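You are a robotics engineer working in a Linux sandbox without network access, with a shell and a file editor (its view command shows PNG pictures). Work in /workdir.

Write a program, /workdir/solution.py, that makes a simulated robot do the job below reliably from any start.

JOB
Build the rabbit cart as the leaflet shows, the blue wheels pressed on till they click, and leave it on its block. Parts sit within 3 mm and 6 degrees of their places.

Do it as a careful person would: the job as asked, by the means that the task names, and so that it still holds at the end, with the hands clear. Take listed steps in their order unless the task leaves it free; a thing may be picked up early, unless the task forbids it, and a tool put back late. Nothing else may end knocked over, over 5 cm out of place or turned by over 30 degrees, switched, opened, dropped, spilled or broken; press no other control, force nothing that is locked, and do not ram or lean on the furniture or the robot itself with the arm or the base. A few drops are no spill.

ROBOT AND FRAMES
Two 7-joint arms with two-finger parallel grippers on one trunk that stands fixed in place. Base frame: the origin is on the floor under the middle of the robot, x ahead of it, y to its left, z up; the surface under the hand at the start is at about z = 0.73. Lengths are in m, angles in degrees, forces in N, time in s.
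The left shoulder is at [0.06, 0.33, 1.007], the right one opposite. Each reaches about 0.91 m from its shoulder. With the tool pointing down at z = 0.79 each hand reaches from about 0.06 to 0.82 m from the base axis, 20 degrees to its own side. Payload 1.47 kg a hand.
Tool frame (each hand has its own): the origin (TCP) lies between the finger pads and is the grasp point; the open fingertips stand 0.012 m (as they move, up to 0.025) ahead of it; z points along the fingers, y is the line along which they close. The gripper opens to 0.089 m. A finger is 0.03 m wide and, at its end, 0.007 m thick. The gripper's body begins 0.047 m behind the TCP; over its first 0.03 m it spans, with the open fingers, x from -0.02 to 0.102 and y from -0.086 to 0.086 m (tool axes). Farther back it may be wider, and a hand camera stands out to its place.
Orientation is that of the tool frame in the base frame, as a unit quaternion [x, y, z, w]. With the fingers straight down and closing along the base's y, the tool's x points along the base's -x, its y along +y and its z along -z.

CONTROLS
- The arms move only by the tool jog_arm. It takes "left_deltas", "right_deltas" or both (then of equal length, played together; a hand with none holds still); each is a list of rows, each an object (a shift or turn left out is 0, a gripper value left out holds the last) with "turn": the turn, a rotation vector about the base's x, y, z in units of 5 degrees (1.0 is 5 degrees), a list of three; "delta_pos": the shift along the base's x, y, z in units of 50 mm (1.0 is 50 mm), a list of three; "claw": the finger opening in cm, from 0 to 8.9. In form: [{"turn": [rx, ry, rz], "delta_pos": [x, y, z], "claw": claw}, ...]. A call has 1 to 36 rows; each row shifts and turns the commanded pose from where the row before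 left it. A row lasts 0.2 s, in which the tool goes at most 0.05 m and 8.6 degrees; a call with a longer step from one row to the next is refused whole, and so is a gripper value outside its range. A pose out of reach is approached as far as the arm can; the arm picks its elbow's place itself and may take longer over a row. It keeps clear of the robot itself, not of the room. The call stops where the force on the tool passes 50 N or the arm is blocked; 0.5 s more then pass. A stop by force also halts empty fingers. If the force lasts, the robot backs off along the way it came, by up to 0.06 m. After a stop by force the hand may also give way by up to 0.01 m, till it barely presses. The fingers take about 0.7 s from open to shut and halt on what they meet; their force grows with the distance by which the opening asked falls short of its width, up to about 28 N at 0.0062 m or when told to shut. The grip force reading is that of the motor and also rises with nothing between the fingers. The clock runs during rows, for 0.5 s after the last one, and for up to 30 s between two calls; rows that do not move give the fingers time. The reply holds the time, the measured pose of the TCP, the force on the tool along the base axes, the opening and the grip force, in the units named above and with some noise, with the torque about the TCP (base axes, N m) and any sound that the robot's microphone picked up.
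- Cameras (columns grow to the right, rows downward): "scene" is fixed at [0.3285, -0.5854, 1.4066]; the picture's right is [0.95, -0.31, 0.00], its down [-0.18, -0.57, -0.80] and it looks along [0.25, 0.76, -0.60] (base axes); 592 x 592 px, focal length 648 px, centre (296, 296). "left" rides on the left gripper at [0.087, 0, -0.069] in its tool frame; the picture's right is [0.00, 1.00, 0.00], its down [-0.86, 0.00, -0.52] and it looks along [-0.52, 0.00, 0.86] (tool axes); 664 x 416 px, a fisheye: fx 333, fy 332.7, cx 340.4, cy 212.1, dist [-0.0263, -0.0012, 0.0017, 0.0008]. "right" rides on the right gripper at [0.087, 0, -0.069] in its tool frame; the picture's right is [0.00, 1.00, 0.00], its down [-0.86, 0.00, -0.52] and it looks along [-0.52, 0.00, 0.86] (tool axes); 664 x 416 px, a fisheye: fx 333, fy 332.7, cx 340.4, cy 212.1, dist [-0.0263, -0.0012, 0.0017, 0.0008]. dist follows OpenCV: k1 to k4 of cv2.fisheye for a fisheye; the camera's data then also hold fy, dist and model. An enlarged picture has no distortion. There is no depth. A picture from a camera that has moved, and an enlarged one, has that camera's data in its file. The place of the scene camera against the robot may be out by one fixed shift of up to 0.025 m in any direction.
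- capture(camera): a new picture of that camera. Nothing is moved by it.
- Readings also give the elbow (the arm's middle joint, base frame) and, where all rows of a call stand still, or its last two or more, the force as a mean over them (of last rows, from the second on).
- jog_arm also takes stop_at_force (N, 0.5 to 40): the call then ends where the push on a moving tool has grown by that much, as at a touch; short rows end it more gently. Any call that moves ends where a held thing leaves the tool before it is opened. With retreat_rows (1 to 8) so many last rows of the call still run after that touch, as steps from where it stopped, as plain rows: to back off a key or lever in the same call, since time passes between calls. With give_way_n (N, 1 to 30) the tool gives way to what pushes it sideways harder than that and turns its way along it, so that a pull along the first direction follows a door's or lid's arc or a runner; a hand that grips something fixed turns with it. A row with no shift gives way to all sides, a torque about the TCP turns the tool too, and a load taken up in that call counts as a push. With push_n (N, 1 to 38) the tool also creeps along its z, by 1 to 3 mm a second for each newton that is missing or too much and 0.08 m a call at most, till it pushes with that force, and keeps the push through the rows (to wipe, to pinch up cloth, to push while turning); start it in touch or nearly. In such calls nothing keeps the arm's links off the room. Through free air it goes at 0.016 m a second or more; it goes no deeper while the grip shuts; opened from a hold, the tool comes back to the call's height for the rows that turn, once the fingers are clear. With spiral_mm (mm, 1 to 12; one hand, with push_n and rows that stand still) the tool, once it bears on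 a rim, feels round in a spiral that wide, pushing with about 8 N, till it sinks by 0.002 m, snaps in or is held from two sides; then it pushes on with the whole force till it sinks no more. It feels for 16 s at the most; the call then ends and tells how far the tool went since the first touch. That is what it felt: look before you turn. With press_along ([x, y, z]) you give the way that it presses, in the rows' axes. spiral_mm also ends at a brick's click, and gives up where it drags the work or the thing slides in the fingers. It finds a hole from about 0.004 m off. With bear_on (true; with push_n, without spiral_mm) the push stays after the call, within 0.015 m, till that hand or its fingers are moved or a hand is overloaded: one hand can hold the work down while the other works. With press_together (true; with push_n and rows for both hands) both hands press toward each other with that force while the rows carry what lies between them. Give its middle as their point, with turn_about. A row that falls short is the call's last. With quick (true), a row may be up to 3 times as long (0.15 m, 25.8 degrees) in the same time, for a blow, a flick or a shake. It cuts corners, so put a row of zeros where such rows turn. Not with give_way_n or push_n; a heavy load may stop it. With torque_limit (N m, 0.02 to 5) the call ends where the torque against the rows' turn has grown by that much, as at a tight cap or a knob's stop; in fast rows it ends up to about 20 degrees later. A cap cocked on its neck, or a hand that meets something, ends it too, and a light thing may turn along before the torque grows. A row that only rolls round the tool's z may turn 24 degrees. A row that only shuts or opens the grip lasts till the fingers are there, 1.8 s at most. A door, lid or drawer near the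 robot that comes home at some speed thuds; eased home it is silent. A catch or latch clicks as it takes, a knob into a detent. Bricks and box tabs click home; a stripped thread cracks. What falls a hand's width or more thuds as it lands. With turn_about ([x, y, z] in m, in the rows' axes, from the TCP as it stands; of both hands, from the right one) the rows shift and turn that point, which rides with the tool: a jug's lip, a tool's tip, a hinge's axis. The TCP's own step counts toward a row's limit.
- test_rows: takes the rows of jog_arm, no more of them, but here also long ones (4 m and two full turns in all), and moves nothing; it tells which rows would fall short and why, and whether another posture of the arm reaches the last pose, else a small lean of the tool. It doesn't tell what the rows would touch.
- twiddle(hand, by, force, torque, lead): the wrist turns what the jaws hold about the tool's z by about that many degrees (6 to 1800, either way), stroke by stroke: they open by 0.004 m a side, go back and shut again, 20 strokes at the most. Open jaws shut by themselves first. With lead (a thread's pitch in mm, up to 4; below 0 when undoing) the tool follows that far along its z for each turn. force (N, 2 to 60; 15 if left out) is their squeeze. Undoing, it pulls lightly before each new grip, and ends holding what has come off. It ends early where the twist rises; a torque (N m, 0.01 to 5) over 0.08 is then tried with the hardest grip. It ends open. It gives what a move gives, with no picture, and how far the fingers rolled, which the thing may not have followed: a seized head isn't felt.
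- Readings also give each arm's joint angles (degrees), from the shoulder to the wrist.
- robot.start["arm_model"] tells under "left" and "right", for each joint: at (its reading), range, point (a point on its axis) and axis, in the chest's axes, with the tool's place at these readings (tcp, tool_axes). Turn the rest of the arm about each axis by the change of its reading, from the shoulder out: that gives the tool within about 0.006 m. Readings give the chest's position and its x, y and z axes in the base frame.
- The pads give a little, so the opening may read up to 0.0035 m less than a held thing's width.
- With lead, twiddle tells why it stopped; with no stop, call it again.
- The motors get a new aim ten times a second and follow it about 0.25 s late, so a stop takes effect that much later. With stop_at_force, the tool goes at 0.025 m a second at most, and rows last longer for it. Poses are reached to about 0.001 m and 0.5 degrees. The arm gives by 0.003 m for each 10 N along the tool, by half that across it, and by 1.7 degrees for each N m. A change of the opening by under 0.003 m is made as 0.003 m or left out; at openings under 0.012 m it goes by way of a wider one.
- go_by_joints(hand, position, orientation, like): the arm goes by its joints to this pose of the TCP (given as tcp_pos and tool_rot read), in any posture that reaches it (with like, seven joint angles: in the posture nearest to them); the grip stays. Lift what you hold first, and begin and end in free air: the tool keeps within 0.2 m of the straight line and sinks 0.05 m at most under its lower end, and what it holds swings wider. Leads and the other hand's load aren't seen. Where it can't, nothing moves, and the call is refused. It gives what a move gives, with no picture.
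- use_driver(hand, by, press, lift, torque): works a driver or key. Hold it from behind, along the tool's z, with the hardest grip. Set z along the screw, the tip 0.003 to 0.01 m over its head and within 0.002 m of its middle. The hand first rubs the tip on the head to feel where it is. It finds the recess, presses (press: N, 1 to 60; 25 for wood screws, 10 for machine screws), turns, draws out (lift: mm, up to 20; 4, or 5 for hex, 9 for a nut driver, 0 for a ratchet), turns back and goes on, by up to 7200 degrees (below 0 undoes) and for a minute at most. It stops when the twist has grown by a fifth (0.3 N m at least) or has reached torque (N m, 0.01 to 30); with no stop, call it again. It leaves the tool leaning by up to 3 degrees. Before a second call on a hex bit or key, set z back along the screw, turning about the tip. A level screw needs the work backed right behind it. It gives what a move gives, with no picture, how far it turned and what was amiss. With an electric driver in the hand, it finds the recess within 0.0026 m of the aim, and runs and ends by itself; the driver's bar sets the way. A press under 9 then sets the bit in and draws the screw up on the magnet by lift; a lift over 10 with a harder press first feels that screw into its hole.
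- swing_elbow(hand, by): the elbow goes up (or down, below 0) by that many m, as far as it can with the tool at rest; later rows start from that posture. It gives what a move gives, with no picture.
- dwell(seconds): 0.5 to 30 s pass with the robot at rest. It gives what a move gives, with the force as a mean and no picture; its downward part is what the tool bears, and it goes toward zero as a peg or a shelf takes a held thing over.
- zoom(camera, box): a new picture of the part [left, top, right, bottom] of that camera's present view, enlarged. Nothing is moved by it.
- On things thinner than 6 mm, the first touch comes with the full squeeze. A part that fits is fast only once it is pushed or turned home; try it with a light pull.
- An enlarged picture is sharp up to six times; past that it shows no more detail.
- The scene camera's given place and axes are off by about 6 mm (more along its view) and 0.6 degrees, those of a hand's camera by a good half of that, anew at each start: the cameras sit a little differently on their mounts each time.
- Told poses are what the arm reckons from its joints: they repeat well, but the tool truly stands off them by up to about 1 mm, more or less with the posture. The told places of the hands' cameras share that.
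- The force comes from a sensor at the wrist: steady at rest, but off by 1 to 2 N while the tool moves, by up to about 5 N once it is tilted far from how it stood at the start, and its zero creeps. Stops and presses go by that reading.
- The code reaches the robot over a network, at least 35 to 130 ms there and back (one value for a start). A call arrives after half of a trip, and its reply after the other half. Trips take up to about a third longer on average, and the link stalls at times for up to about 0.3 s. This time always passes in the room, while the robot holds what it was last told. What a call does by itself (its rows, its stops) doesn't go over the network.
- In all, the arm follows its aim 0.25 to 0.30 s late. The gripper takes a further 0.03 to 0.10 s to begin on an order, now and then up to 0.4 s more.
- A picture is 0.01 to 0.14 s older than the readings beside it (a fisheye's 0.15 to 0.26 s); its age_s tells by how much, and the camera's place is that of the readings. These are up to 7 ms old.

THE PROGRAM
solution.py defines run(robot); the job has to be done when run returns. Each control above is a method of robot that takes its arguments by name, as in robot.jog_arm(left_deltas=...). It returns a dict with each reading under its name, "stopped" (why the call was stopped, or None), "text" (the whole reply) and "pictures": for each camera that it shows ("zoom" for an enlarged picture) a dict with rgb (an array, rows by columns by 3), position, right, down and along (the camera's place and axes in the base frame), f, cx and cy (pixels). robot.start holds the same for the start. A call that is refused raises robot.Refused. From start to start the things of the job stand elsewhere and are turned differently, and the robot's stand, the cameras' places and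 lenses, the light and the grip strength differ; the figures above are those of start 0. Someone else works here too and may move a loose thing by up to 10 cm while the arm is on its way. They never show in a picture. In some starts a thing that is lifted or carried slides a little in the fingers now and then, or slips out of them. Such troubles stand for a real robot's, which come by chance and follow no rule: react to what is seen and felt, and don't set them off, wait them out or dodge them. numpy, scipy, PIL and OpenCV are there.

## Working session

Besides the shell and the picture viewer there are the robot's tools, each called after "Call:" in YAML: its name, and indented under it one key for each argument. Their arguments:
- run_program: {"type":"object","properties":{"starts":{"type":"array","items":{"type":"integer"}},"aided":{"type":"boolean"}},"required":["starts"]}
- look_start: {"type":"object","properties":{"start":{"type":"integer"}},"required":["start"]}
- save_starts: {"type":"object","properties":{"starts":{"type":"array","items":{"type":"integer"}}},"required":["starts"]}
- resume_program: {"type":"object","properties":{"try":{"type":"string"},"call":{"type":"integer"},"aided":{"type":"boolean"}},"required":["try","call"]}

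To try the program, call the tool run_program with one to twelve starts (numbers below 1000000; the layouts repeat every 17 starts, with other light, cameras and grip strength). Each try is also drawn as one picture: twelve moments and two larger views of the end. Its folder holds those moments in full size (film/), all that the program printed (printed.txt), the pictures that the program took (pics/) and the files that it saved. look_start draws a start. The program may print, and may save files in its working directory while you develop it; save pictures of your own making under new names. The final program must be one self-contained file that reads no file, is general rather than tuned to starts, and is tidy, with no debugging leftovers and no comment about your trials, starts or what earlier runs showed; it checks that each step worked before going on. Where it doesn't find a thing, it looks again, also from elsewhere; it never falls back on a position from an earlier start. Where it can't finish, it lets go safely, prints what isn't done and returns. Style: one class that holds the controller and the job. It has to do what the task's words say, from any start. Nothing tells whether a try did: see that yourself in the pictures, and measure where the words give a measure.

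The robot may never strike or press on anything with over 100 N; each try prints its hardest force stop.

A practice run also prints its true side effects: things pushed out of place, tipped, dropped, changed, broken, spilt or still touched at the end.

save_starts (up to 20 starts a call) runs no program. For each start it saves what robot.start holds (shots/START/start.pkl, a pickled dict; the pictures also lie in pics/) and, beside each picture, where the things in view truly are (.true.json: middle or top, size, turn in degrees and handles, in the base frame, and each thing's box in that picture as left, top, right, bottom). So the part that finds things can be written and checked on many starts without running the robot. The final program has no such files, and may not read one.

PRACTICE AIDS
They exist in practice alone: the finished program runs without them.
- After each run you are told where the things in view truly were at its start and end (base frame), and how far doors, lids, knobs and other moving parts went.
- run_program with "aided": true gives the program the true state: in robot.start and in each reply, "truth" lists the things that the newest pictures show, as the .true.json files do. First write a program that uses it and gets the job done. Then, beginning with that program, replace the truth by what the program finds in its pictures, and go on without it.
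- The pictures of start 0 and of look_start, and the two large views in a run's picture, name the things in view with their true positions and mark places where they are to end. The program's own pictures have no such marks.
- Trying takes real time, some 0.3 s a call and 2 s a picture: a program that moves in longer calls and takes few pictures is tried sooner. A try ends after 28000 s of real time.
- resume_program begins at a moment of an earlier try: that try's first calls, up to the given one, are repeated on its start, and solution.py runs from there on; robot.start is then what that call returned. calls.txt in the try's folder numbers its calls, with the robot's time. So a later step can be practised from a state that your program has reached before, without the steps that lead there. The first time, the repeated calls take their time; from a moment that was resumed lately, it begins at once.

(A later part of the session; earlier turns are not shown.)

```bash
cd /workdir; sed -n 1,430p src/4_job.py
```

```text
# ---------------------------------------------------------------- controller and job

SIDE = {"left": 1, "right": -1}
OTHER = {"left": "right", "right": "left"}
REST_JOINTS = {"left": [-15, 35, 0, 85, -40, 70, 90], "right": [15, 35, 0, 85, 40, 70, -90]}
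BOARD_HEIGHT = 0.75
NARROW = 14
WIDE = 0.4
SPRING_BACK = 0.7 * MM
DROOP = 5
WORST_COST = 45
ATTEMPTS = 14
REPEATS = 4

# Wide views of the left hand (the right one's mirror them): heading, lean, position, centre and size of the view.
OUTLOOKS = [(-90, 50, (-0.05, 0.33, 0.18), (0, 0.08), 0.6), (-90, 18, (-0.04, 0.23, 0.2), (0, 0.14), 0.46)]
FURTHER_OUTLOOKS = [(-90, 0, (-0.03, 0.35, 0.24), (0, 0.3), 0.55),
                    (-20, 20, (-0.17, 0.14, 0.22), (0.02, 0.1), 0.5),
                    (-90, 25, (-0.15, 0.15, 0.22), (-0.08, 0.02), 0.45),
                    (-90, 30, (0.08, 0.2, 0.2), (0.08, 0.04), 0.45)]


class CartBuilder:
    """Drives the two arms and builds the cart. A step that goes wrong raises RuntimeError and is tried again."""

    def __init__(self, robot):
        self.robot = robot
        self.state = dict(robot.start)
        self.to_board = {hand: frame(origin=(0, 0, -BOARD_HEIGHT)) for hand in HANDS}
        self.mount = {hand: np.eye(4) for hand in HANDS}
        self.cast = {hand: np.zeros(2) for hand in HANDS}
        self.lens = {}
        for hand in HANDS:
            picture = robot.start["pictures"][hand]
            self.lens[hand] = Record(camera=inverse(self.told(hand)) @ camera_of(picture), f=picture["f"],
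                                     middle=np.array([picture["cx"], picture["cy"]]),
                                     size=np.array(picture["rgb"].shape[1::-1]))
        self.fixtures = [thing("board", np.eye(4)), thing("leaflet", np.eye(4))]
        self.parts = []
        self.body = self.block = self.held = None
        self.clicked = set()

    # ------------------------------------------------------------ readings

    def call(self, control, **arguments):
        reply = getattr(self.robot, control)(**arguments)
        self.state.update(reply)
        self.carry()
        if self.held and (self.width(self.held.hand) < self.held.width - 4
                          or "left the tool" in (reply["stopped"] or "")):
            kind, self.held = self.held.part.kind, None
            raise RuntimeError(f"the {kind} slipped out of the fingers")
        return reply

    def carry(self):
        if self.held:
            self.held.part.pose = self.tool(self.held.hand) @ self.held.grip

    def told(self, hand):
        return frame(Rotation.from_quat(self.state[f"{hand}_tool_rot"]).as_matrix(), self.state[f"{hand}_tcp_pos"])

    def tool(self, hand):
        return self.to_board[hand] @ self.told(hand)

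    def width(self, hand):
        return self.state[f"{hand}_width"] / MM

    def force(self, hand):
        return self.to_board[hand][:3, :3] @ self.state[f"{hand}_force"]

    def shoulder(self, hand):
        return mapped(self.to_board[hand], np.add(self.state["chest position"], (0.06, 0.33 * SIDE[hand], 0)))

    def bearing(self, hand):
        x, y, _ = -self.shoulder(hand)
        return np.degrees(np.arctan2(y, x))

    def things(self, without=None):
        return [item for item in self.fixtures + self.parts if item is not without]

    def obstacles(self, without=None):
        return skin_of(self.things(without))

    # ------------------------------------------------------------ moves

    def row(self, hand, shift, rotation=(0, 0, 0)):
        to_base = self.to_board[hand][:3, :3].T
        return {"delta_pos": (to_base @ shift / 0.05).tolist(), "turn": (to_base @ rotation / 5).tolist()}

    def rows(self, hand, waypoints, step, degrees):
        poses = [self.tool(hand)]
        for waypoint in waypoints:
            poses += between(poses[-1], waypoint, self.bearing(hand), step, degrees)
        return [self.row(hand, b[:3, 3] - a[:3, 3], turn_between(a, b)) for a, b in zip(poses, poses[1:])]

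    def move(self, hand, *waypoints, step=0.03, **options):
        """Goes through poses in straight lines; tells whether it got through without a stop."""
        rows = self.rows(hand, waypoints, step, 7) + [{}, {}]
        return not any(self.call("jog_arm", **{f"{hand}_deltas": rows[k:k + 36]}, **options)["stopped"]
                       for k in range(0, len(rows), 36))

    def feel(self, hand, goal, force=4):
        """Goes slowly, and stops at a touch."""
        return self.move(hand, goal, step=4 * MM, stop_at_force=force)

    def settle(self, hand, goal, tip=(0, 0, 0), tolerance=0.6):
        """Corrects the pose till a point of the tool is within `tolerance` mm of where the goal has it.

        The arm's aim moves in steps of about a millimetre, so smaller errors are taken up by turning.
        """
        for _ in range(8):
            tool = self.tool(hand)
            rotation = turn_between(tool, goal)
            rotation *= abs(rotation) > 0.9
            lever = tool[:3, :3] @ tip
            shift = mapped(goal, tip) - mapped(tool, tip) - np.cross(np.radians(rotation), lever)
            miss = shift * (abs(shift) / MM > tolerance)
            if not rotation.any() and not miss.any():
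                return
            if np.linalg.norm(shift) > 0.03 or np.linalg.norm(rotation) > 8:
                raise RuntimeError(f"the {hand} hand did not get where it was sent")
            if not rotation.any() and abs(miss).max() < 0.7 * MM and np.linalg.norm(lever) > 0.04:
                shift, rotation = np.zeros(3), np.degrees(np.cross(lever, miss)) / (lever @ lever)
            self.call("jog_arm", **{f"{hand}_deltas": [self.row(hand, shift, rotation), {}, {}]})

    def claw(self, hand, *widths):
        """Takes the fingers through some openings; as a stop halts them, the last one is then asked for again."""
        rows = [{"claw": width / 10} for width in widths] + [{}]
        if self.call("jog_arm", **{f"{hand}_deltas": rows})["stopped"]:
            self.call("jog_arm", **{f"{hand}_deltas": rows[-2:]})

    def reaches(self, hand, pose):
        """Whether the arm can follow to a pose from above, and a little beyond it."""
        beyond = shifted(pose, 0.02 * unit(pose[:3, 3] - self.shoulder(hand)))
        rows = self.rows(hand, [shifted(pose, 0.07 * Z), pose, beyond], 0.2, 30)
        return "fall short" not in self.robot.test_rows(**{f"{hand}_deltas": rows})["text"]

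    def travel(self, hand, goal):
        """Goes up, across and down to a pose, as low as keeps the hand and its load clear of everything."""
        load = self.held if self.held and self.held.hand == hand else None
        points, start = self.obstacles(load and load.part), self.tool(hand)

        def clear(pose):
            for sag in np.linspace(0, FITTING[load.part.kind].sag * MM, 3) if load else ():
                hull, carried = SHAPES[load.part.kind].hull, shifted(pose @ load.grip, -sag * Z)
                if mapped(carried, hull.corners)[:, 2].min() < 5 * MM or touches([hull], carried, points, 0.012):
                    return False
            return hand_fits(pose, self.width(hand), points, 0.01)

        for level in np.arange(0, 0.24, 0.015):
            up, over = (shifted(pose, Z * max(level - pose[2, 3], 0)) for pose in (start, goal))
            if clear(up) and all(map(clear, between(up, over, self.bearing(hand), 0.015, 8)[::-1])):
                break
        lowered = over[2, 3] > goal[2, 3]
        if not (self.move(hand, up, over) and (not lowered or self.feel(hand, goal, 5))):
            raise RuntimeError(f"the {hand} hand met something on its way")
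        if np.linalg.norm(self.tool(hand)[:3, 3] - goal[:3, 3]) > 3 * MM:
            self.settle(hand, goal)

    def take_posture(self, hand, pose):
        told = inverse(self.to_board[hand]) @ pose
        self.call("go_by_joints", hand=hand, position=told[:3, 3].tolist(), like=REST_JOINTS[hand],
                  orientation=Rotation.from_matrix(told[:3, :3]).as_quat().tolist())

    def park(self, hand):
        """Takes a hand to its end of the board, from where it overlooks the mat."""
        pose = frame(tool_axes(-90 * SIDE[hand], 50), (-0.05, 0.33 * SIDE[hand], 0.18))
        if np.linalg.norm(self.tool(hand)[:3, 3] - pose[:3, 3]) > 0.02:
            try:
                self.travel(hand, pose)
            except RuntimeError:
                self.move(hand, shifted(self.tool(hand), 0.05 * Z))
            self.take_posture(hand, pose)
        if abs(self.width(hand) - NARROW) > 3:
            self.claw(hand, NARROW)

    # ------------------------------------------------------------ seeing

    def photograph(self, hand, pixel, half):
        lens, tool = self.lens[hand], self.tool(hand)
        half = np.minimum(half, lens.size / 2)
        pixel = np.clip(pixel, half, lens.size - half)
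        picture = self.robot.zoom(camera=hand, box=[int(v) for v in (*(pixel - half), *(pixel + half))])
        picture = picture["pictures"]["zoom"]
        in_tool = self.mount[hand] @ inverse(self.told(hand)) @ camera_of(picture)
        view = make_view(picture, tool @ in_tool, self.cast[hand])
        view.in_tool, self.cast[hand] = in_tool, view.cast
        view.hands = [Record(pieces=hand_pieces(round(self.width(name))), pose=self.tool(name)) for name in HANDS]
        return view

    def look(self, hand, centre, size, doubt=1.0):
        """An enlarged picture of the space round a point; the mat's grid tells where the hand truly is."""
        lens = self.lens[hand]
        local = mapped(inverse(self.tool(hand) @ lens.camera), centre)
        view = self.photograph(hand, lens.middle + lens.f * np.radians(angle_between(local, Z)) * unit(local[:2]),
                               lens.f * np.arctan(size / 2 / np.linalg.norm(local)))
        if size > WIDE:
            fit_camera(view, board_sightings, [0.016, 0.008, 0.004, 0.002], 3 * MM * doubt, 0.15 * doubt)
        view.located = fit_camera(view, grid_sightings, [3 * MM, 2 * MM, MM], doubt * MM, 0.15 * doubt)
        drift = (view.camera @ inverse(view.in_tool) - self.tool(hand))[:3, 3]
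        self.to_board[hand] = shifted(self.to_board[hand], drift)
        view.hands[HANDS.index(hand)].pose = self.tool(hand)
        self.carry()
        return view

    def find_board(self, hand):
        """Sets the board's frame from the mat's outline in the hand's whole field of view."""
        lens = self.lens[hand]
        view = self.photograph(hand, lens.middle, lens.size)
        mask = cv2.morphologyEx(np.uint8(view.likeness["mat"] > 0.5), cv2.MORPH_OPEN, np.ones((5, 5), np.uint8))
        _, labels, stats, _ = cv2.connectedComponentsWithStats(mask)
        if len(stats) < 2:
            return False
        directions = rays(view, np.argwhere(labels == 1 + stats[1:, cv2.CC_STAT_AREA].argmax())[:, ::-1])
        points = view.camera[:3, 3] - directions * (view.camera[2, 3] / directions[:, 2:])
        (x, y), (across, along), angle = cv2.minAreaRect(np.float32(points[:, :2]))
        angle = (angle + 90 * (across > along) + 90) % 180 - 90
        view.camera = inverse(frame(turn(Z, angle), (x, y, 0))) @ view.camera
        view.hands = [Record(pieces=view.hands[HANDS.index(hand)].pieces, pose=view.camera @ inverse(view.in_tool))]
        if not fit_camera(view, board_sightings, [0.03, 0.015, 0.008, 0.004, 0.002], 0.02, 1):
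            return False
        self.align(hand, view.camera @ inverse(view.in_tool))
        return True

    def align(self, hand, tool):
        """Sets the board's frame, which is level, from where the tool is seen in it."""
        rotation = turn(Z, turn_between(self.told(hand), tool)[2])
        self.to_board[hand] = frame(rotation, tool[:3, 3] - rotation @ self.told(hand)[:3, 3])

    def calibrate(self, hand):
        """Works out how the camera sits on the hand from a picture that shows the fingers before the grid."""
        self.claw(hand, 40)
        for lean, x in ((45, 0.02), (35, 0.05), (52, 0.0)):
            self.move(hand, frame(tool_axes(-90 * SIDE[hand], lean), (x, 0.15 * SIDE[hand], 0.14)))
            self.look(hand, (0, 0.06 * SIDE[hand], 0), 0.45, 2.5)
            view = self.look(hand, mapped(self.tool(hand), 0.01 * Z), 0.1, 2.5)
            view.hands = []
            fingers = finger_pieces(self.width(hand))
            starts = [Record(pieces=fingers, pose=shifted(self.tool(hand), depth * view.camera[:3, 2]))
                      for depth in (0, 0.008, 0.016)]
            pose, agreement, _ = max((fit_thing(start, [view], self.fixtures, 10 * MM, 8 * MM, 0.3)
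                                      for start in starts), key=lambda fit: fit[1])
            if view.located and agreement > 0.52:
                self.align(hand, pose)
                self.mount[hand] = inverse(self.tool(hand)) @ view.camera @ inverse(view.in_tool)
                return
        raise RuntimeError(f"the {hand} camera does not show its fingers clearly")

    def set_up(self):
        """Brings the arms into their working posture, finds the board and calibrates the cameras."""
        for hand in sorted(HANDS, key=lambda name: SIDE[name] * self.told(name)[1, 3]):
            self.take_posture(hand, self.to_board[hand] @ frame(tool_axes(-90 * SIDE[hand], 40),
                                                                (0.5, 0.3 * SIDE[hand], 1.0)))
            self.claw(hand, NARROW)
        for hand in HANDS:
            for shift in ((0.05, 0, 0.06), (0.05, -0.08 * SIDE[hand], 0.03), (-0.1, 0.12 * SIDE[hand], 0.03), None):
                if self.find_board(hand):
                    break
                if shift is None:
                    raise RuntimeError("the board is not in sight")
                self.move(hand, shifted(self.tool(hand), shift))
        for hand in HANDS:
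            self.park(OTHER[hand])
            self.calibrate(hand)

    def overlook(self, hand, outlooks):
        """Wide pictures of the board from a hand, which then goes back to its end of it."""
        side, views = SIDE[hand], []
        for heading, lean, (x, y, z), (centre_x, centre_y), size in outlooks:
            self.move(hand, frame(tool_axes(heading * side, lean), (x, y * side, z)))
            views.append(self.look(hand, (centre_x, centre_y * side, 0), size))
        self.park(hand)
        return [view for view in views if view.located]

    def refit(self, part, views, reaches=(2, 6), hidden_will_do=False):
        """Updates a part's pose from pictures; tells whether they show it about where it was."""
        held = self.holds(part)
        axes = self.tool(self.held.hand)[:3, :3] if held else np.eye(3)
        shift, tilt = np.array([(1, 0.15, 1), (0.2, 1, 0.2)] if held else np.ones((2, 3)))
        fits = []
        for reach in reaches:
            expected = shift * reach * MM / 2, tilt * reach, axes
            fits.append(fit_thing(part, views, self.things(part), reach * MM, *expected))
            if fits[-1][1] > convincing(part.kind) + 0.2:
                break
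        pose, agreement, tried = max(fits, key=lambda fit: fit[1])
        if agreement < convincing(part.kind) or tried < 30:
            return hidden_will_do and fits[0][2] < 30
        self.put(part, pose)
        return True

    def holds(self, part):
        return self.held is not None and self.held.part is part

    def put(self, part, pose):
        """Notes a part's new pose; what is on the body goes along with it."""
        if part is self.body:
            for rider in [other for other in self.parts if self.on_cart(other) and not self.holds(other)]:
                rider.pose = pose @ inverse(part.pose) @ rider.pose
        part.pose = pose
        if self.holds(part):
            self.held.grip = inverse(self.tool(self.held.hand)) @ pose
            self.carry()

    def survey(self):
        """Brings the list of parts up to date; for those not found it looks again from elsewhere.

        Loose parts are searched for first, as they may hide those on the cart.
        """
        views = [view for hand in HANDS for view in self.overlook(hand, OUTLOOKS)]
        doubtful = sorted((part for part in self.parts if not self.refit(part, views)), key=self.on_cart)
        for part in doubtful:
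            if not self.refit(part, views):
                self.parts = [other for other in self.parts if other is not part]
                self.search_parts(views)
        if not (len(self.parts) == len(PLACES) if doubtful else self.search_parts(views)):
            self.search_parts(views + [view for hand in HANDS for view in self.overlook(hand, FURTHER_OUTLOOKS)])
        if not self.of_kind("body"):
            raise RuntimeError("the body is not in sight")
        self.body = self.of_kind("body")[0]
        if self.block is None:
            self.block = holder_of(self.body)[0].pose
        if (abs(self.body_shift()) > (15, 3, 3)).any():
            raise RuntimeError("the body has come off its block")

    def body_shift(self):
        """How far the body stands from the middle of its block, in mm."""
        return mapped(inverse(self.block), self.body.pose[:3, 3]) / MM

    def search_parts(self, views):
        """Searches the pictures for the parts that are missing from the list; tells whether it is full."""
        for kind in MARKS:
            while len(self.of_kind(kind)) < sum(place.kind == kind for place in PLACES):
                pose = search(kind, views, self.things())
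                if pose is None:
                    break
                self.parts.append(thing(kind, pose))
                self.fixtures += holder_of(self.parts[-1]) if self.block is None else []
        return len(self.parts) == len(PLACES)

    def of_kind(self, kind):
        return [part for part in self.parts if part.kind == kind]

    def watch(self, hands, part, centre, size):
        """Looks at a part and at the body from some hands."""
        views = [self.look(hand, centre, size) for hand in hands]
        if np.linalg.norm(middle(self.body) - centre) < 0.12:
            if not self.refit(self.body, views, (3, 10), hidden_will_do=True):
                raise RuntimeError("the body is not where it was expected")
        if not self.refit(part, views, hidden_will_do=self.holds(part)):
            pose = search(part.kind, views, self.things(part), near=part.pose)
            if pose is None:
                raise RuntimeError(f"the {part.kind} is not where it was expected")
            self.put(part, pose)

    # ------------------------------------------------------------ planning

    def seat(self, place):
        """Where the leaflet has a place, as the body stands now."""
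        return self.body.pose @ place.pose

    def target(self, place):
        """Where a part is to go: to its seat, though a blue wheel goes as far as its axle takes it."""
        pose = self.seat(place)
        if place.kind == "wheel":
            way = pose[:3, 2]
            pose = shifted(pose, way * ((self.axle_at(place).pose[:3, 3] - pose[:3, 3]) @ way - WHEEL_TRACK))
        return pose

    def axle_at(self, place):
        hole = mapped(self.body.pose, place.pose[:3, 3] * (1, 0, 1))
        return min(self.of_kind("axle"), key=lambda axle: np.linalg.norm(middle(axle) - hole))

    def entered(self, part, place):
        if part.kind != place.kind or part.kind == "body" or part.kind == "wheel" and not self.of_kind("axle"):
            return False
        offset = offset_from(part, self.target(place))
        return -8 < offset.gap < place.entry - 1 and offset.miss < 6 and offset.angle < 25

    def on_cart(self, part):
        return any(self.entered(part, place) for place in PLACES)

    def occupant(self, place):
        return next((part for part in self.parts if self.entered(part, place)), None)

    def trespass(self, hand, tools):
        """How far a hand, or its wrist, goes into the other hand's room."""
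        sideways = (np.array([tools[..., 1, 3], wrist_of(tools)[..., 1]]) - self.block[1, 3]) * SIDE[hand]
        return np.maximum(-sideways.min(0) - 0.04, 0)

    def stance(self, hand, part, pose, picking, style=None):
        """What each grasp costs, in each roll, for picking a part up at a pose or for putting it there.

        A style is given for fitting the part; the other hand helps with that and needs its room.
        """
        options, turns = grasps(part.kind), rolls(part.kind, pose)
        tools = turns[None] @ np.array([grasp.pose for grasp in options])[:, None]
        tips = np.einsum("rij,gkj->grki", turns[:, :3, :3], [grasp.tips for grasp in options]) + pose[:3, 3]
        x, y, z = np.moveaxis(tools[..., :3, :3], -1, 0)
        facing, lean = turn(Z, self.bearing(hand))[:, 0], np.degrees(np.arccos(np.clip(-z[..., 2], -1, 1)))
        forward, trespass = unit(x + z * x[..., 2:]) @ facing, self.trespass(hand, tools)
        costs = (np.maximum(lean - 40, 0) / 12 + np.maximum(-forward - 0.3, 0) * 4 + (x[..., 2] < -0.1)
                 + np.maximum(-z @ facing - 0.2, 0) * 5 + trespass * 30)
        if picking:
            costs += abs(y[..., 2]) * 8 + [[grasp.dislike] for grasp in options]
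            costs += np.linalg.norm(pose[:2, 3] - self.block[:2, 3])
        if style is not None:
            style = self.block[:3, :3] @ tool_axes(style[0] * SIDE[hand], style[1])
            alike = (np.einsum("grij,ij->gr", tools[..., :3, :3], style) - 1) / 2
            costs += (0.005 if picking else 0.07) * np.degrees(np.arccos(np.clip(alike, 0.5, 1)))
            costs[trespass > 0.02] = np.inf
        possible = ((lean < 72) & (forward > -0.9) & (tips[..., 2] > ground(tips)).all(-1)
                    & within_reach(self.shoulder(hand), tools))
        return Record(hand=hand, part=part, pose=pose, turns=turns, picking=picking, checked=set(), reached={},
                      costs=np.where(possible, costs, np.inf))

    def usable(self, stance, grasp, roll, others):
        """Whether the hand can come down to a grasp, shut or open there, and go up again."""
        tool, own = stance.turns[roll] @ grasp.pose, skin_of([thing(stance.part.kind, stance.pose)])
        opening = grasp.opening if stance.picking else grasp.width + 8
        if not (all(hand_fits(shifted(tool, lift * Z), opening, points, 0.8 * MM)
                    for lift in (0, 0.008, 0.016, 0.028, 0.04, 0.06) for points in (own, others))
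                and hand_fits(tool, grasp.width, others, 0.5 * MM) and hand_fits(tool, grasp.width + 3, own, 0)):
            return False
        if (grasp.key, roll) not in stance.reached:
            stance.reached[grasp.key, roll] = len(stance.reached) < 40 and self.reaches(stance.hand, tool)
        return stance.reached[grasp.key, roll]
```

```bash
cd /workdir; sed -n 430,850p src/4_job.py
```

```text
    def plan(self, start, end):
        """The best grasp that suits two stances, or None; grasps are checked only when their turn comes."""
        options, others = grasps(start.part.kind), self.obstacles(start.part)
        while True:
            totals = start.costs.min(1) + end.costs.min(1)
            g = totals.argmin()
            if totals[g] > WORST_COST:
                return None
            for stance in (start, end):
                roll = stance.costs[g].argmin()
                if (g, roll) not in stance.checked and not self.usable(stance, options[g], roll, others):
                    stance.costs[g, roll] = np.inf
                    break
                stance.checked.add((g, roll))
            else:
                tool, last = (stance.turns[stance.costs[g].argmin()] @ options[g].pose for stance in (start, end))
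                return Record(part=start.part, hand=start.hand, grasp=options[g], cost=totals[g], goal=end.pose,
                              tool=tool, last=last)

    def first_leg(self, routes):
        """The plan that begins the cheapest route that can be taken; a route's legs are pairs of stances."""
        def least_cost(route):
            return sum((start.costs.min(1) + end.costs.min(1)).min() for start, end in route)

        best, lowest = None, WORST_COST
        for route in sorted(routes, key=least_cost):
            if least_cost(route) < lowest:
                plans = list(takewhile(bool, (self.plan(*leg) for leg in route)))
                if len(plans) == len(route) and least_cost(route) < lowest:
                    best, lowest = plans[0], least_cost(route)
        return best

    def free_poses(self, hand, part, rotations):
        """Ways to lay a part on roomy pieces of the mat, those near a hand first."""
        points = skin_of(self.things(part)[1:])
        spots = np.array(list(product(np.arange(-0.1, 0.09, 0.015), np.arange(-0.21, 0.22, 0.015))))
        room = cKDTree(points[:, :2]).query(spots)[0]
        chosen = []
        for k in np.argsort(0.1 * np.linalg.norm(spots - self.shoulder(hand)[:2], axis=1) - np.minimum(room, 0.065)):
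            if room[k] > 0.035 and all(np.linalg.norm(spots[k] - spot) > 0.04 for spot in chosen):
                chosen.append(spots[k])
        poses = [resting(part.kind, rotation, spot) for spot in chosen[:8] for rotation in rotations]
        return [pose for pose in poses if not touches([SHAPES[part.kind].hull], pose, points, 8 * MM)]

    def fitting_stances(self, place, part):
        """For each hand that may do it, the stance in which a part is put into its place."""
        goal = before(self.seat(place), place, place.stages[-1])
        return {hand: self.stance(hand, part, goal, False, place.style) for hand in place.hands}

    def direct_plan(self, place, parts):
        return self.first_leg([[(self.stance(hand, part, part.pose, True, place.style), end)] for part in parts
                               for hand, end in self.fitting_stances(place, part).items()])

    def detour_plan(self, place, part):
        """A plan that lays a part down so that it can then be fitted, or else just takes it into the open."""
        starts = [self.stance(hand, part, part.pose, True) for hand in HANDS]
        routes, rests = [], [turn(Z, yaw) @ rest for rest in RESTS[part.kind] for yaw in (0, 90, 180, 270)]
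        for hand, end in self.fitting_stances(place, part).items():
            for pose in self.free_poses(hand, part, rests):
                fitting = self.stance(hand, part, pose, True, place.style), end
                routes += [[(start, self.stance(start.hand, part, pose, False)), fitting] for start in starts]
        return self.first_leg(routes) or self.first_leg(
            [[(start, self.stance(start.hand, part, pose, False))] for start in starts
             for pose in self.free_poses(start.hand, part, [part.pose[:3, :3]])
             if np.linalg.norm(pose[:3, 3] - part.pose[:3, 3]) > 0.04])

    # ------------------------------------------------------------ handling

    def pick(self, plan):
        """Takes hold of a part, after another look at it from close by."""
        hand, part, grasp = plan.hand, plan.part, plan.grasp
        self.claw(hand, grasp.opening)
        planned = thing(part.kind, part.pose)
        self.travel(hand, shifted(plan.tool, 0.045 * Z))
        self.watch([hand], part, middle(part), 0.17)
        rotation = (swing(planned.pose[:3, 2], part.pose[:3, 2]) if part.kind in ROUND
                    else part.pose[:3, :3] @ planned.pose[:3, :3].T)
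        moved = middle(part) - middle(planned)
        if np.linalg.norm(moved) > 8 * MM or np.trace(rotation) < 1 + 2 * np.cos(np.radians(10)):
            raise RuntimeError(f"the {part.kind} has moved")
        pivot = plan.tool[:3, 3]
        tool = shifted(plan.tool, middle(part) + rotation @ (pivot - middle(planned)) - pivot)
        self.move(hand, shifted(tool, 0.04 * Z))
        if not self.feel(hand, tool, 5) and self.tool(hand)[2, 3] > tool[2, 3] + 2 * MM:
            raise RuntimeError(f"the fingers met something above the {part.kind}")
        self.settle(hand, tool)
        self.claw(hand, grasp.width + 2.5, grasp.width - 1, 0)
        if not -4.5 < self.width(hand) - grasp.width < 3.5:
            self.claw(hand, grasp.opening)
            raise RuntimeError(f"the fingers did not close on the {part.kind} as planned")
        self.held = Record(hand=hand, part=part, grip=inverse(self.tool(hand)) @ part.pose, width=self.width(hand),
                           axes=plan.last[:3, :3])

    def tool_for(self, pose):
        """The tool pose that brings the held part to a pose; a round part keeps its planned roll."""
        rotation = self.held.axes @ self.held.grip[:3, :3]
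        rotation = swing(rotation[:, 2], pose[:3, 2]) @ rotation if self.held.part.kind in ROUND else pose[:3, :3]
        return frame(rotation, pose[:3, 3]) @ inverse(self.held.grip)

    def lift(self):
        hand, part = self.held.hand, self.held.part
        shift = way_out(part, self.things(part), self.tool(hand), self.held.width)
        if shift.any():
            self.feel(hand, shifted(self.tool(hand), shift), 3)
        if not self.move(hand, shifted(self.tool(hand), 0.035 * Z), step=0.01):
            raise RuntimeError(f"the {part.kind} is caught")

    def let_go(self):
        """Opens the fingers and draws them up till they could shut without catching anything."""
        hand, width, self.held = self.held.hand, self.held.width, None
        self.claw(hand, min(width + 9, 89))
        poses, points = [shifted(self.tool(hand), lift * Z) for lift in np.arange(0.05, 0.12, 0.01)], self.obstacles()
        self.move(hand, next((pose for pose in poses if hand_fits(pose, 0, points, 6 * MM)), poses[-1]), step=0.012)

    def set_down(self, pose):
        hand, part = self.held.hand, self.held.part
        self.travel(hand, shifted(self.tool_for(pose), 0.015 * Z))
        self.watch([hand], part, middle(part), 0.16)
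        self.move(hand, shifted(self.tool_for(pose), 0.01 * Z))
        self.feel(hand, self.tool_for(pose), 3)
        self.let_go()

    def put_aside(self):
        """Lays the held part on a free piece of the mat, unless it has entered its place."""
        hand, part = self.held.hand, self.held.part
        if not self.on_cart(part):
            points = self.obstacles(part)
            self.held.axes = self.tool(hand)[:3, :3]
            for pose in self.free_poses(hand, part, [part.pose[:3, :3]]):
                if hand_fits(self.tool_for(pose), self.held.width + 9, points, MM):
                    return self.set_down(pose)
        return self.let_go()

    def line_up(self, place, hands, gap, bias):
        """Moves and looks in turns till the held part stands in line, `gap` mm before its place."""
        hand, part = self.held.hand, self.held.part
        for turns in range(5):
            pose = shifted(before(self.target(place), place, gap), bias)
            miss = (mapped(pose, TIP[part.kind]) - mapped(part.pose, TIP[part.kind])) / MM
            if (abs(miss) < np.add(place.play, 0.1 * turns)).all() and offset_from(part, pose).angle < 1.8:
                return
            goal = self.tool_for(pose)
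            if not self.feel(hand, goal):
                return
            self.settle(hand, goal, mapped(self.held.grip, TIP[part.kind]), place.play)
            self.watch_entry(place, hands)

    def watch_entry(self, place, hands):
        part = self.held.part
        if part.kind == "wheel":
            self.watch_axle(place)
        self.watch(hands, part, (2 * middle(part) + mapped(self.target(place), SHAPES[part.kind].centre)) / 3, 0.2)

    def watch_axle(self, place):
        axle = self.axle_at(place)
        self.watch(["left"], axle, mapped(axle.pose, 0.015 * Z), 0.2)

    def feel_for_slot(self, place):
        """Lets the rabbit's tab, which has little play, circle on the deck under a light push till it sinks.

        Only a grip on the rabbit's faces is firm enough for that.
        """
        hand = self.held.hand
        if self.held.width < 8 and offset_from(self.held.part, self.target(place)).gap > place.slack:
            self.call("jog_arm", **{f"{hand}_deltas": [{}, {}]}, push_n=4, spiral_mm=3, press_along=[0, 0, -1])

    def insert(self, place, hands):
        """Guides the held part into its place stage by stage, and backs off where it does not go in."""
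        hand, part = self.held.hand, self.held.part
        if self.entered(part, place):
            self.watch_entry(place, hands)
            gap = offset_from(part, self.target(place)).gap
            stages = place.stages[sum(stage > gap for stage in place.stages[1:-1]):]
        else:
            self.lift()
            self.travel(hand, shifted(self.tool_for(before(self.target(place), place, place.stages[0])), 0.014 * Z))
            self.watch_entry(place, hands)
            stages = place.stages[1:]
        stage = misses = 0
        while stage + 1 < len(stages):
            pose = self.target(place)
            way = pose[:3, :3] @ WAY_IN[part.kind]
            last = self.tool_for(before(pose, place, stages[-1] + place.slack))
            if not hand_fits(last, self.held.width, self.obstacles(part), -0.5 * MM):
                raise RuntimeError(f"the {part.kind} has slid too far in the fingers")
            sideways = ((0, 0), (0, 1), (0, -1), (1, 0), (-1, 0), (0, 2), (0, -2))[misses]
            self.line_up(place, hands, stages[stage], pose[:3, :2] @ sideways * 1.5 * place.play * MM)
            gap = offset_from(part, self.target(place)).gap
            free = self.feel(hand, shifted(self.tool(hand), (gap - stages[stage + 1]) * MM * way), 3)
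            if part.kind == "rabbit" and not free:
                self.feel_for_slot(place)
            self.watch_entry(place, hands)
            if offset_from(part, self.target(place)).gap < stages[stage + 1] + place.slack:
                stage += 1
                continue
            misses += 1
            gap = offset_from(part, pose).gap
            self.move(hand, shifted(self.tool(hand), min(gap - stages[stage], -3) * MM * way), step=4 * MM)
            if misses == 7:
                raise RuntimeError(f"the {part.kind} does not go in")
            self.watch_entry(place, hands)
        self.let_go()

    # ------------------------------------------------------------ pressing a wheel on

    def touch_cap(self, hand, place, wheel):
        """Sets the shut fingertips against a wheel's cap; gives the point of them that touches.

        An axle is pushed on till its wheel has the right distance from the body.
        """
        way, lean = self.body.pose[:3, 1] * -SIDE[hand], 45
        nose = np.array([15.2, 0, finger_reach(0) + 0.2]) * MM
        self.claw(hand, 0)

        def pose(gap, pitch):
            axes = self.body.pose[:3, :3] @ turn(Y, -pitch) @ tool_axes(-90 * SIDE[hand], lean)
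            hub = self.seat(place)[:3, 3]
            return frame(axes, hub + ((wheel.pose[:3, 3] - hub) @ way - 6 * MM - gap) * way - axes @ nose)

        pitch = next((pitch for pitch in (0, 10, 20, 30) if self.reaches(hand, pose(0, pitch))), 30)
        self.travel(hand, pose(0.02, pitch))
        self.watch([hand], wheel, wheel.pose[:3, 3] + 0.02 * way, 0.2)
        if wheel.kind == "wheel" and not self.on_axle(wheel, place):
            raise RuntimeError("the wheel has come off its axle")
        spare = (self.body.pose[:3, 3] - wheel.pose[:3, 3]) @ way - WHEEL_TRACK / 2
        self.move(hand, pose(5 * MM, pitch), step=0.01)
        self.settle(hand, pose(5 * MM, pitch), nose)
        self.feel(hand, pose(-spare * (wheel.kind == "axle"), pitch), 3)
        return nose

    def on_axle(self, wheel, place):
        offset = offset_from(wheel, self.target(place))
        return offset.gap < 7.5 and offset.miss < 3 and offset.angle < 25

    def press(self, nose, shifts, most):
        """Squeezes an axle and its blue wheel between both hands' fingertips; tells whether it clicked.

        The arms bend under the load, so each step also steers the fingertips, which are to end `shifts` away.
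        The push stops growing when a hand is pushed aside or anything but the other hand bears it.
        """
        way = {hand: self.body.pose[:3, 1] * -SIDE[hand] for hand in HANDS}
        goal = {hand: mapped(self.tool(hand), nose) + shifts[hand] + SPRING_BACK * self.to_board[hand][:3, 0]
                for hand in HANDS}
        zero = {hand: self.force(hand) for hand in HANDS}

        def error(hand):
            return goal[hand] - mapped(self.tool(hand), nose)

        def load(hand):
            return zero[hand] - self.force(hand)

        def step(push):
            rows = {}
            for hand in HANDS:
                advance = (np.clip(0.6 * (push - load(hand) @ way[hand]), -4, 2.5) * MM
                           + 0.35 * (error(OTHER[hand]) - error(hand)) @ way[hand])
                rows[f"{hand}_deltas"] = [self.row(hand, 0.7 * error(hand) + advance * way[hand]), {}, {}]
            return self.call("jog_arm", **rows)

        def amiss():
            return (np.linalg.norm(sum(map(load, HANDS))) > 5
                    or max(np.linalg.norm(np.cross(load(hand), way[hand])) for hand in HANDS) > 4.5
                    or sum(error(hand) @ way[hand] for hand in HANDS) < -6 * MM)

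        for push in range(2, most + 1, 2):
            reply = step(push)
            clicked = "snap" in reply.get("heard", "")
            if clicked or reply["stopped"] or amiss():
                break
        for push in [*range(int(min(load(hand) @ way[hand] for hand in HANDS)) - 2, 3, -3), 3, 3, 3, 2]:
            step(push)
        self.call("jog_arm", **{f"{hand}_deltas": [self.row(hand, -4 * MM * way[hand])] * 4 + [{}] for hand in HANDS})
        return clicked

    # ------------------------------------------------------------ the job

    def candidates(self, place):
        """The parts that may go into a place: one that has entered it, else one that lies about, else any."""
        taken = [self.occupant(other) for other in PLACES[:PLACES.index(place)] if other.kind == place.kind]
        loose = [part for part in self.of_kind(place.kind) if not any(part is other for other in taken)]
        if not loose:
            raise RuntimeError(f"no {place.kind} is in sight")
        holders = [item.pose[:2, 3] for item in self.fixtures if item.kind == f"{place.kind} holder"]
        astray = [part for part in loose if all(np.linalg.norm(part.pose[:2, 3] - spot) > 0.02 for spot in holders)]
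        return [part for part in loose if self.entered(part, place)] or astray or loose

    def choose(self, place):
        """A plan that brings a part into its place; a part that lies awkwardly is first laid down better."""
        parts = self.candidates(place)
        for _ in range(4):
            plan = self.direct_plan(place, parts)
            if plan:
                return plan
            for hand in HANDS:
                self.park(hand)
            plan = next(filter(None, (self.detour_plan(place, part) for part in parts)), None)
            if not plan:
                break
            self.pick(plan)
            self.lift()
            self.set_down(plan.goal)
            self.watch([plan.hand], plan.part, middle(plan.part), 0.2)
            self.park(plan.hand)
        raise RuntimeError(f"the {place.kind} lies where it cannot be gripped")

    def stand_by(self, hand):
        """Takes a hand to where its camera looks across the deck."""
        side = SIDE[hand]
        self.travel(hand, frame(tool_axes(-90 * side, 60), self.block[:3, 3] + (-0.03, 0.16 * side, 0.11)))

    def fit_part(self, place):
        """Puts a part in; for those that go in from above, the other hand's camera helps."""
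        plan = self.choose(place)
        other, hands = OTHER[plan.hand], [plan.hand] if place.kind == "axle" else HANDS
        if other in hands and not self.trespass(plan.hand, np.array([plan.tool, plan.last])).any():
            self.stand_by(other)
        else:
            self.park(other)
        self.pick(plan)
        self.insert(place, hands)
        self.watch(hands, plan.part, middle(plan.part), 0.2)

    def mount_wheel(self, place):
        """Backs the axle with the left hand, slides a blue wheel on with the right, and presses it home.

        A wheel that is home already is only held lightly. Either way the cart ends in the middle of its block.
        """
        axle, wheel, plan = self.axle_at(place), self.occupant(place), None
        most = 4 if self.done(place) else 32
        if wheel is None or not self.on_axle(wheel, place):
            plan = self.choose(place)
            wheel = plan.part
        self.touch_cap("left", place, axle)
        self.watch_axle(place)
        if plan:
            self.pick(plan)
            self.insert(place, ["right"])
            wheel.pose = turned(wheel.pose, turn(self.body.pose[:3, 0], DROOP), wheel.pose[:3, 3])
        nose = self.touch_cap("right", place, wheel)
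        along, across = self.body.pose[:3, :2].T
        shifts, ends = {}, {}
        for hand, part in (("left", axle), ("right", wheel)):
            seat = frame(turn(X, 90 * SIDE[hand]), place.pose[:3, 3] * (1, -SIDE[hand], 1))
            ends[hand] = self.block @ seat
            shifts[hand] = ((ends[hand] - self.body.pose @ seat)[:3, 3] @ along * along
                            + (ends[hand] - part.pose)[:3, 3] @ across * across)
        if self.press(nose, shifts, most):
            self.clicked.add(place.name)
        self.put(self.body, self.block)
        for hand, part in (("left", axle), ("right", wheel)):
            part.pose = ends[hand]
            self.watch([hand], part, part.pose[:3, 3] - 0.02 * SIDE[hand] * across, 0.2)
        self.stand_by("left")

    def done(self, place):
        if self.block is None:
            return False
        if place.kind == "body":
            return (abs(self.body_shift()) < (2, 3, 3)).all()
        part = self.occupant(place)
        if part is None:
            return False
        offset = offset_from(part, self.target(place))
        if place.kind == "axle":
            return offset.gap < 7
        if place.kind == "wheel":
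            return offset.gap < (1.6 if place.name in self.clicked else 0.3)
        return np.hypot(offset.gap, offset.miss) < 2.7 and offset.angle < 5.5

    def undone(self):
        return [place for place in PLACES if not self.done(place)]

    def make_safe(self):
        """Empties the hands and takes them clear of the cart."""
        with suppress(RuntimeError, self.robot.Refused):
            if self.held:
                self.put_aside()
        with suppress(RuntimeError, self.robot.Refused):
            if self.held:
                self.let_go()
        for hand in HANDS:
            with suppress(RuntimeError, self.robot.Refused):
                self.park(hand)

    def build(self):
        """Works through the leaflet; after a mishap, and at the end, the whole board is looked over again."""
        self.set_up()
        troubles = Counter()
        for _ in range(ATTEMPTS):
            try:
                self.make_safe()
                self.survey()
                if not self.undone():
                    return
                for _ in PLACES:
                    for place in self.undone()[:1]:
                        if place.kind in ("wheel", "body"):
                            self.mount_wheel(place if place.kind == "wheel" else FRONT_WHEEL)
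                        else:
                            self.fit_part(place)
                        if not self.done(place):
                            raise RuntimeError(f"{place.name} is not in place yet")
            except (RuntimeError, self.robot.Refused) as trouble:
                print(f"Mishap: {trouble}.")
                troubles[str(trouble)] += 1
                if troubles[str(trouble)] == REPEATS:
                    break
        self.make_safe()


def run(robot):
    builder = CartBuilder(robot)
    try:
        builder.build()
    except (RuntimeError, robot.Refused) as trouble:
        print(f"Stopped: {trouble}.")
    missing = [place.name for place in builder.undone()]
    print("Not done: " + ", ".join(missing) + "." if missing else "The rabbit cart is built.")
```

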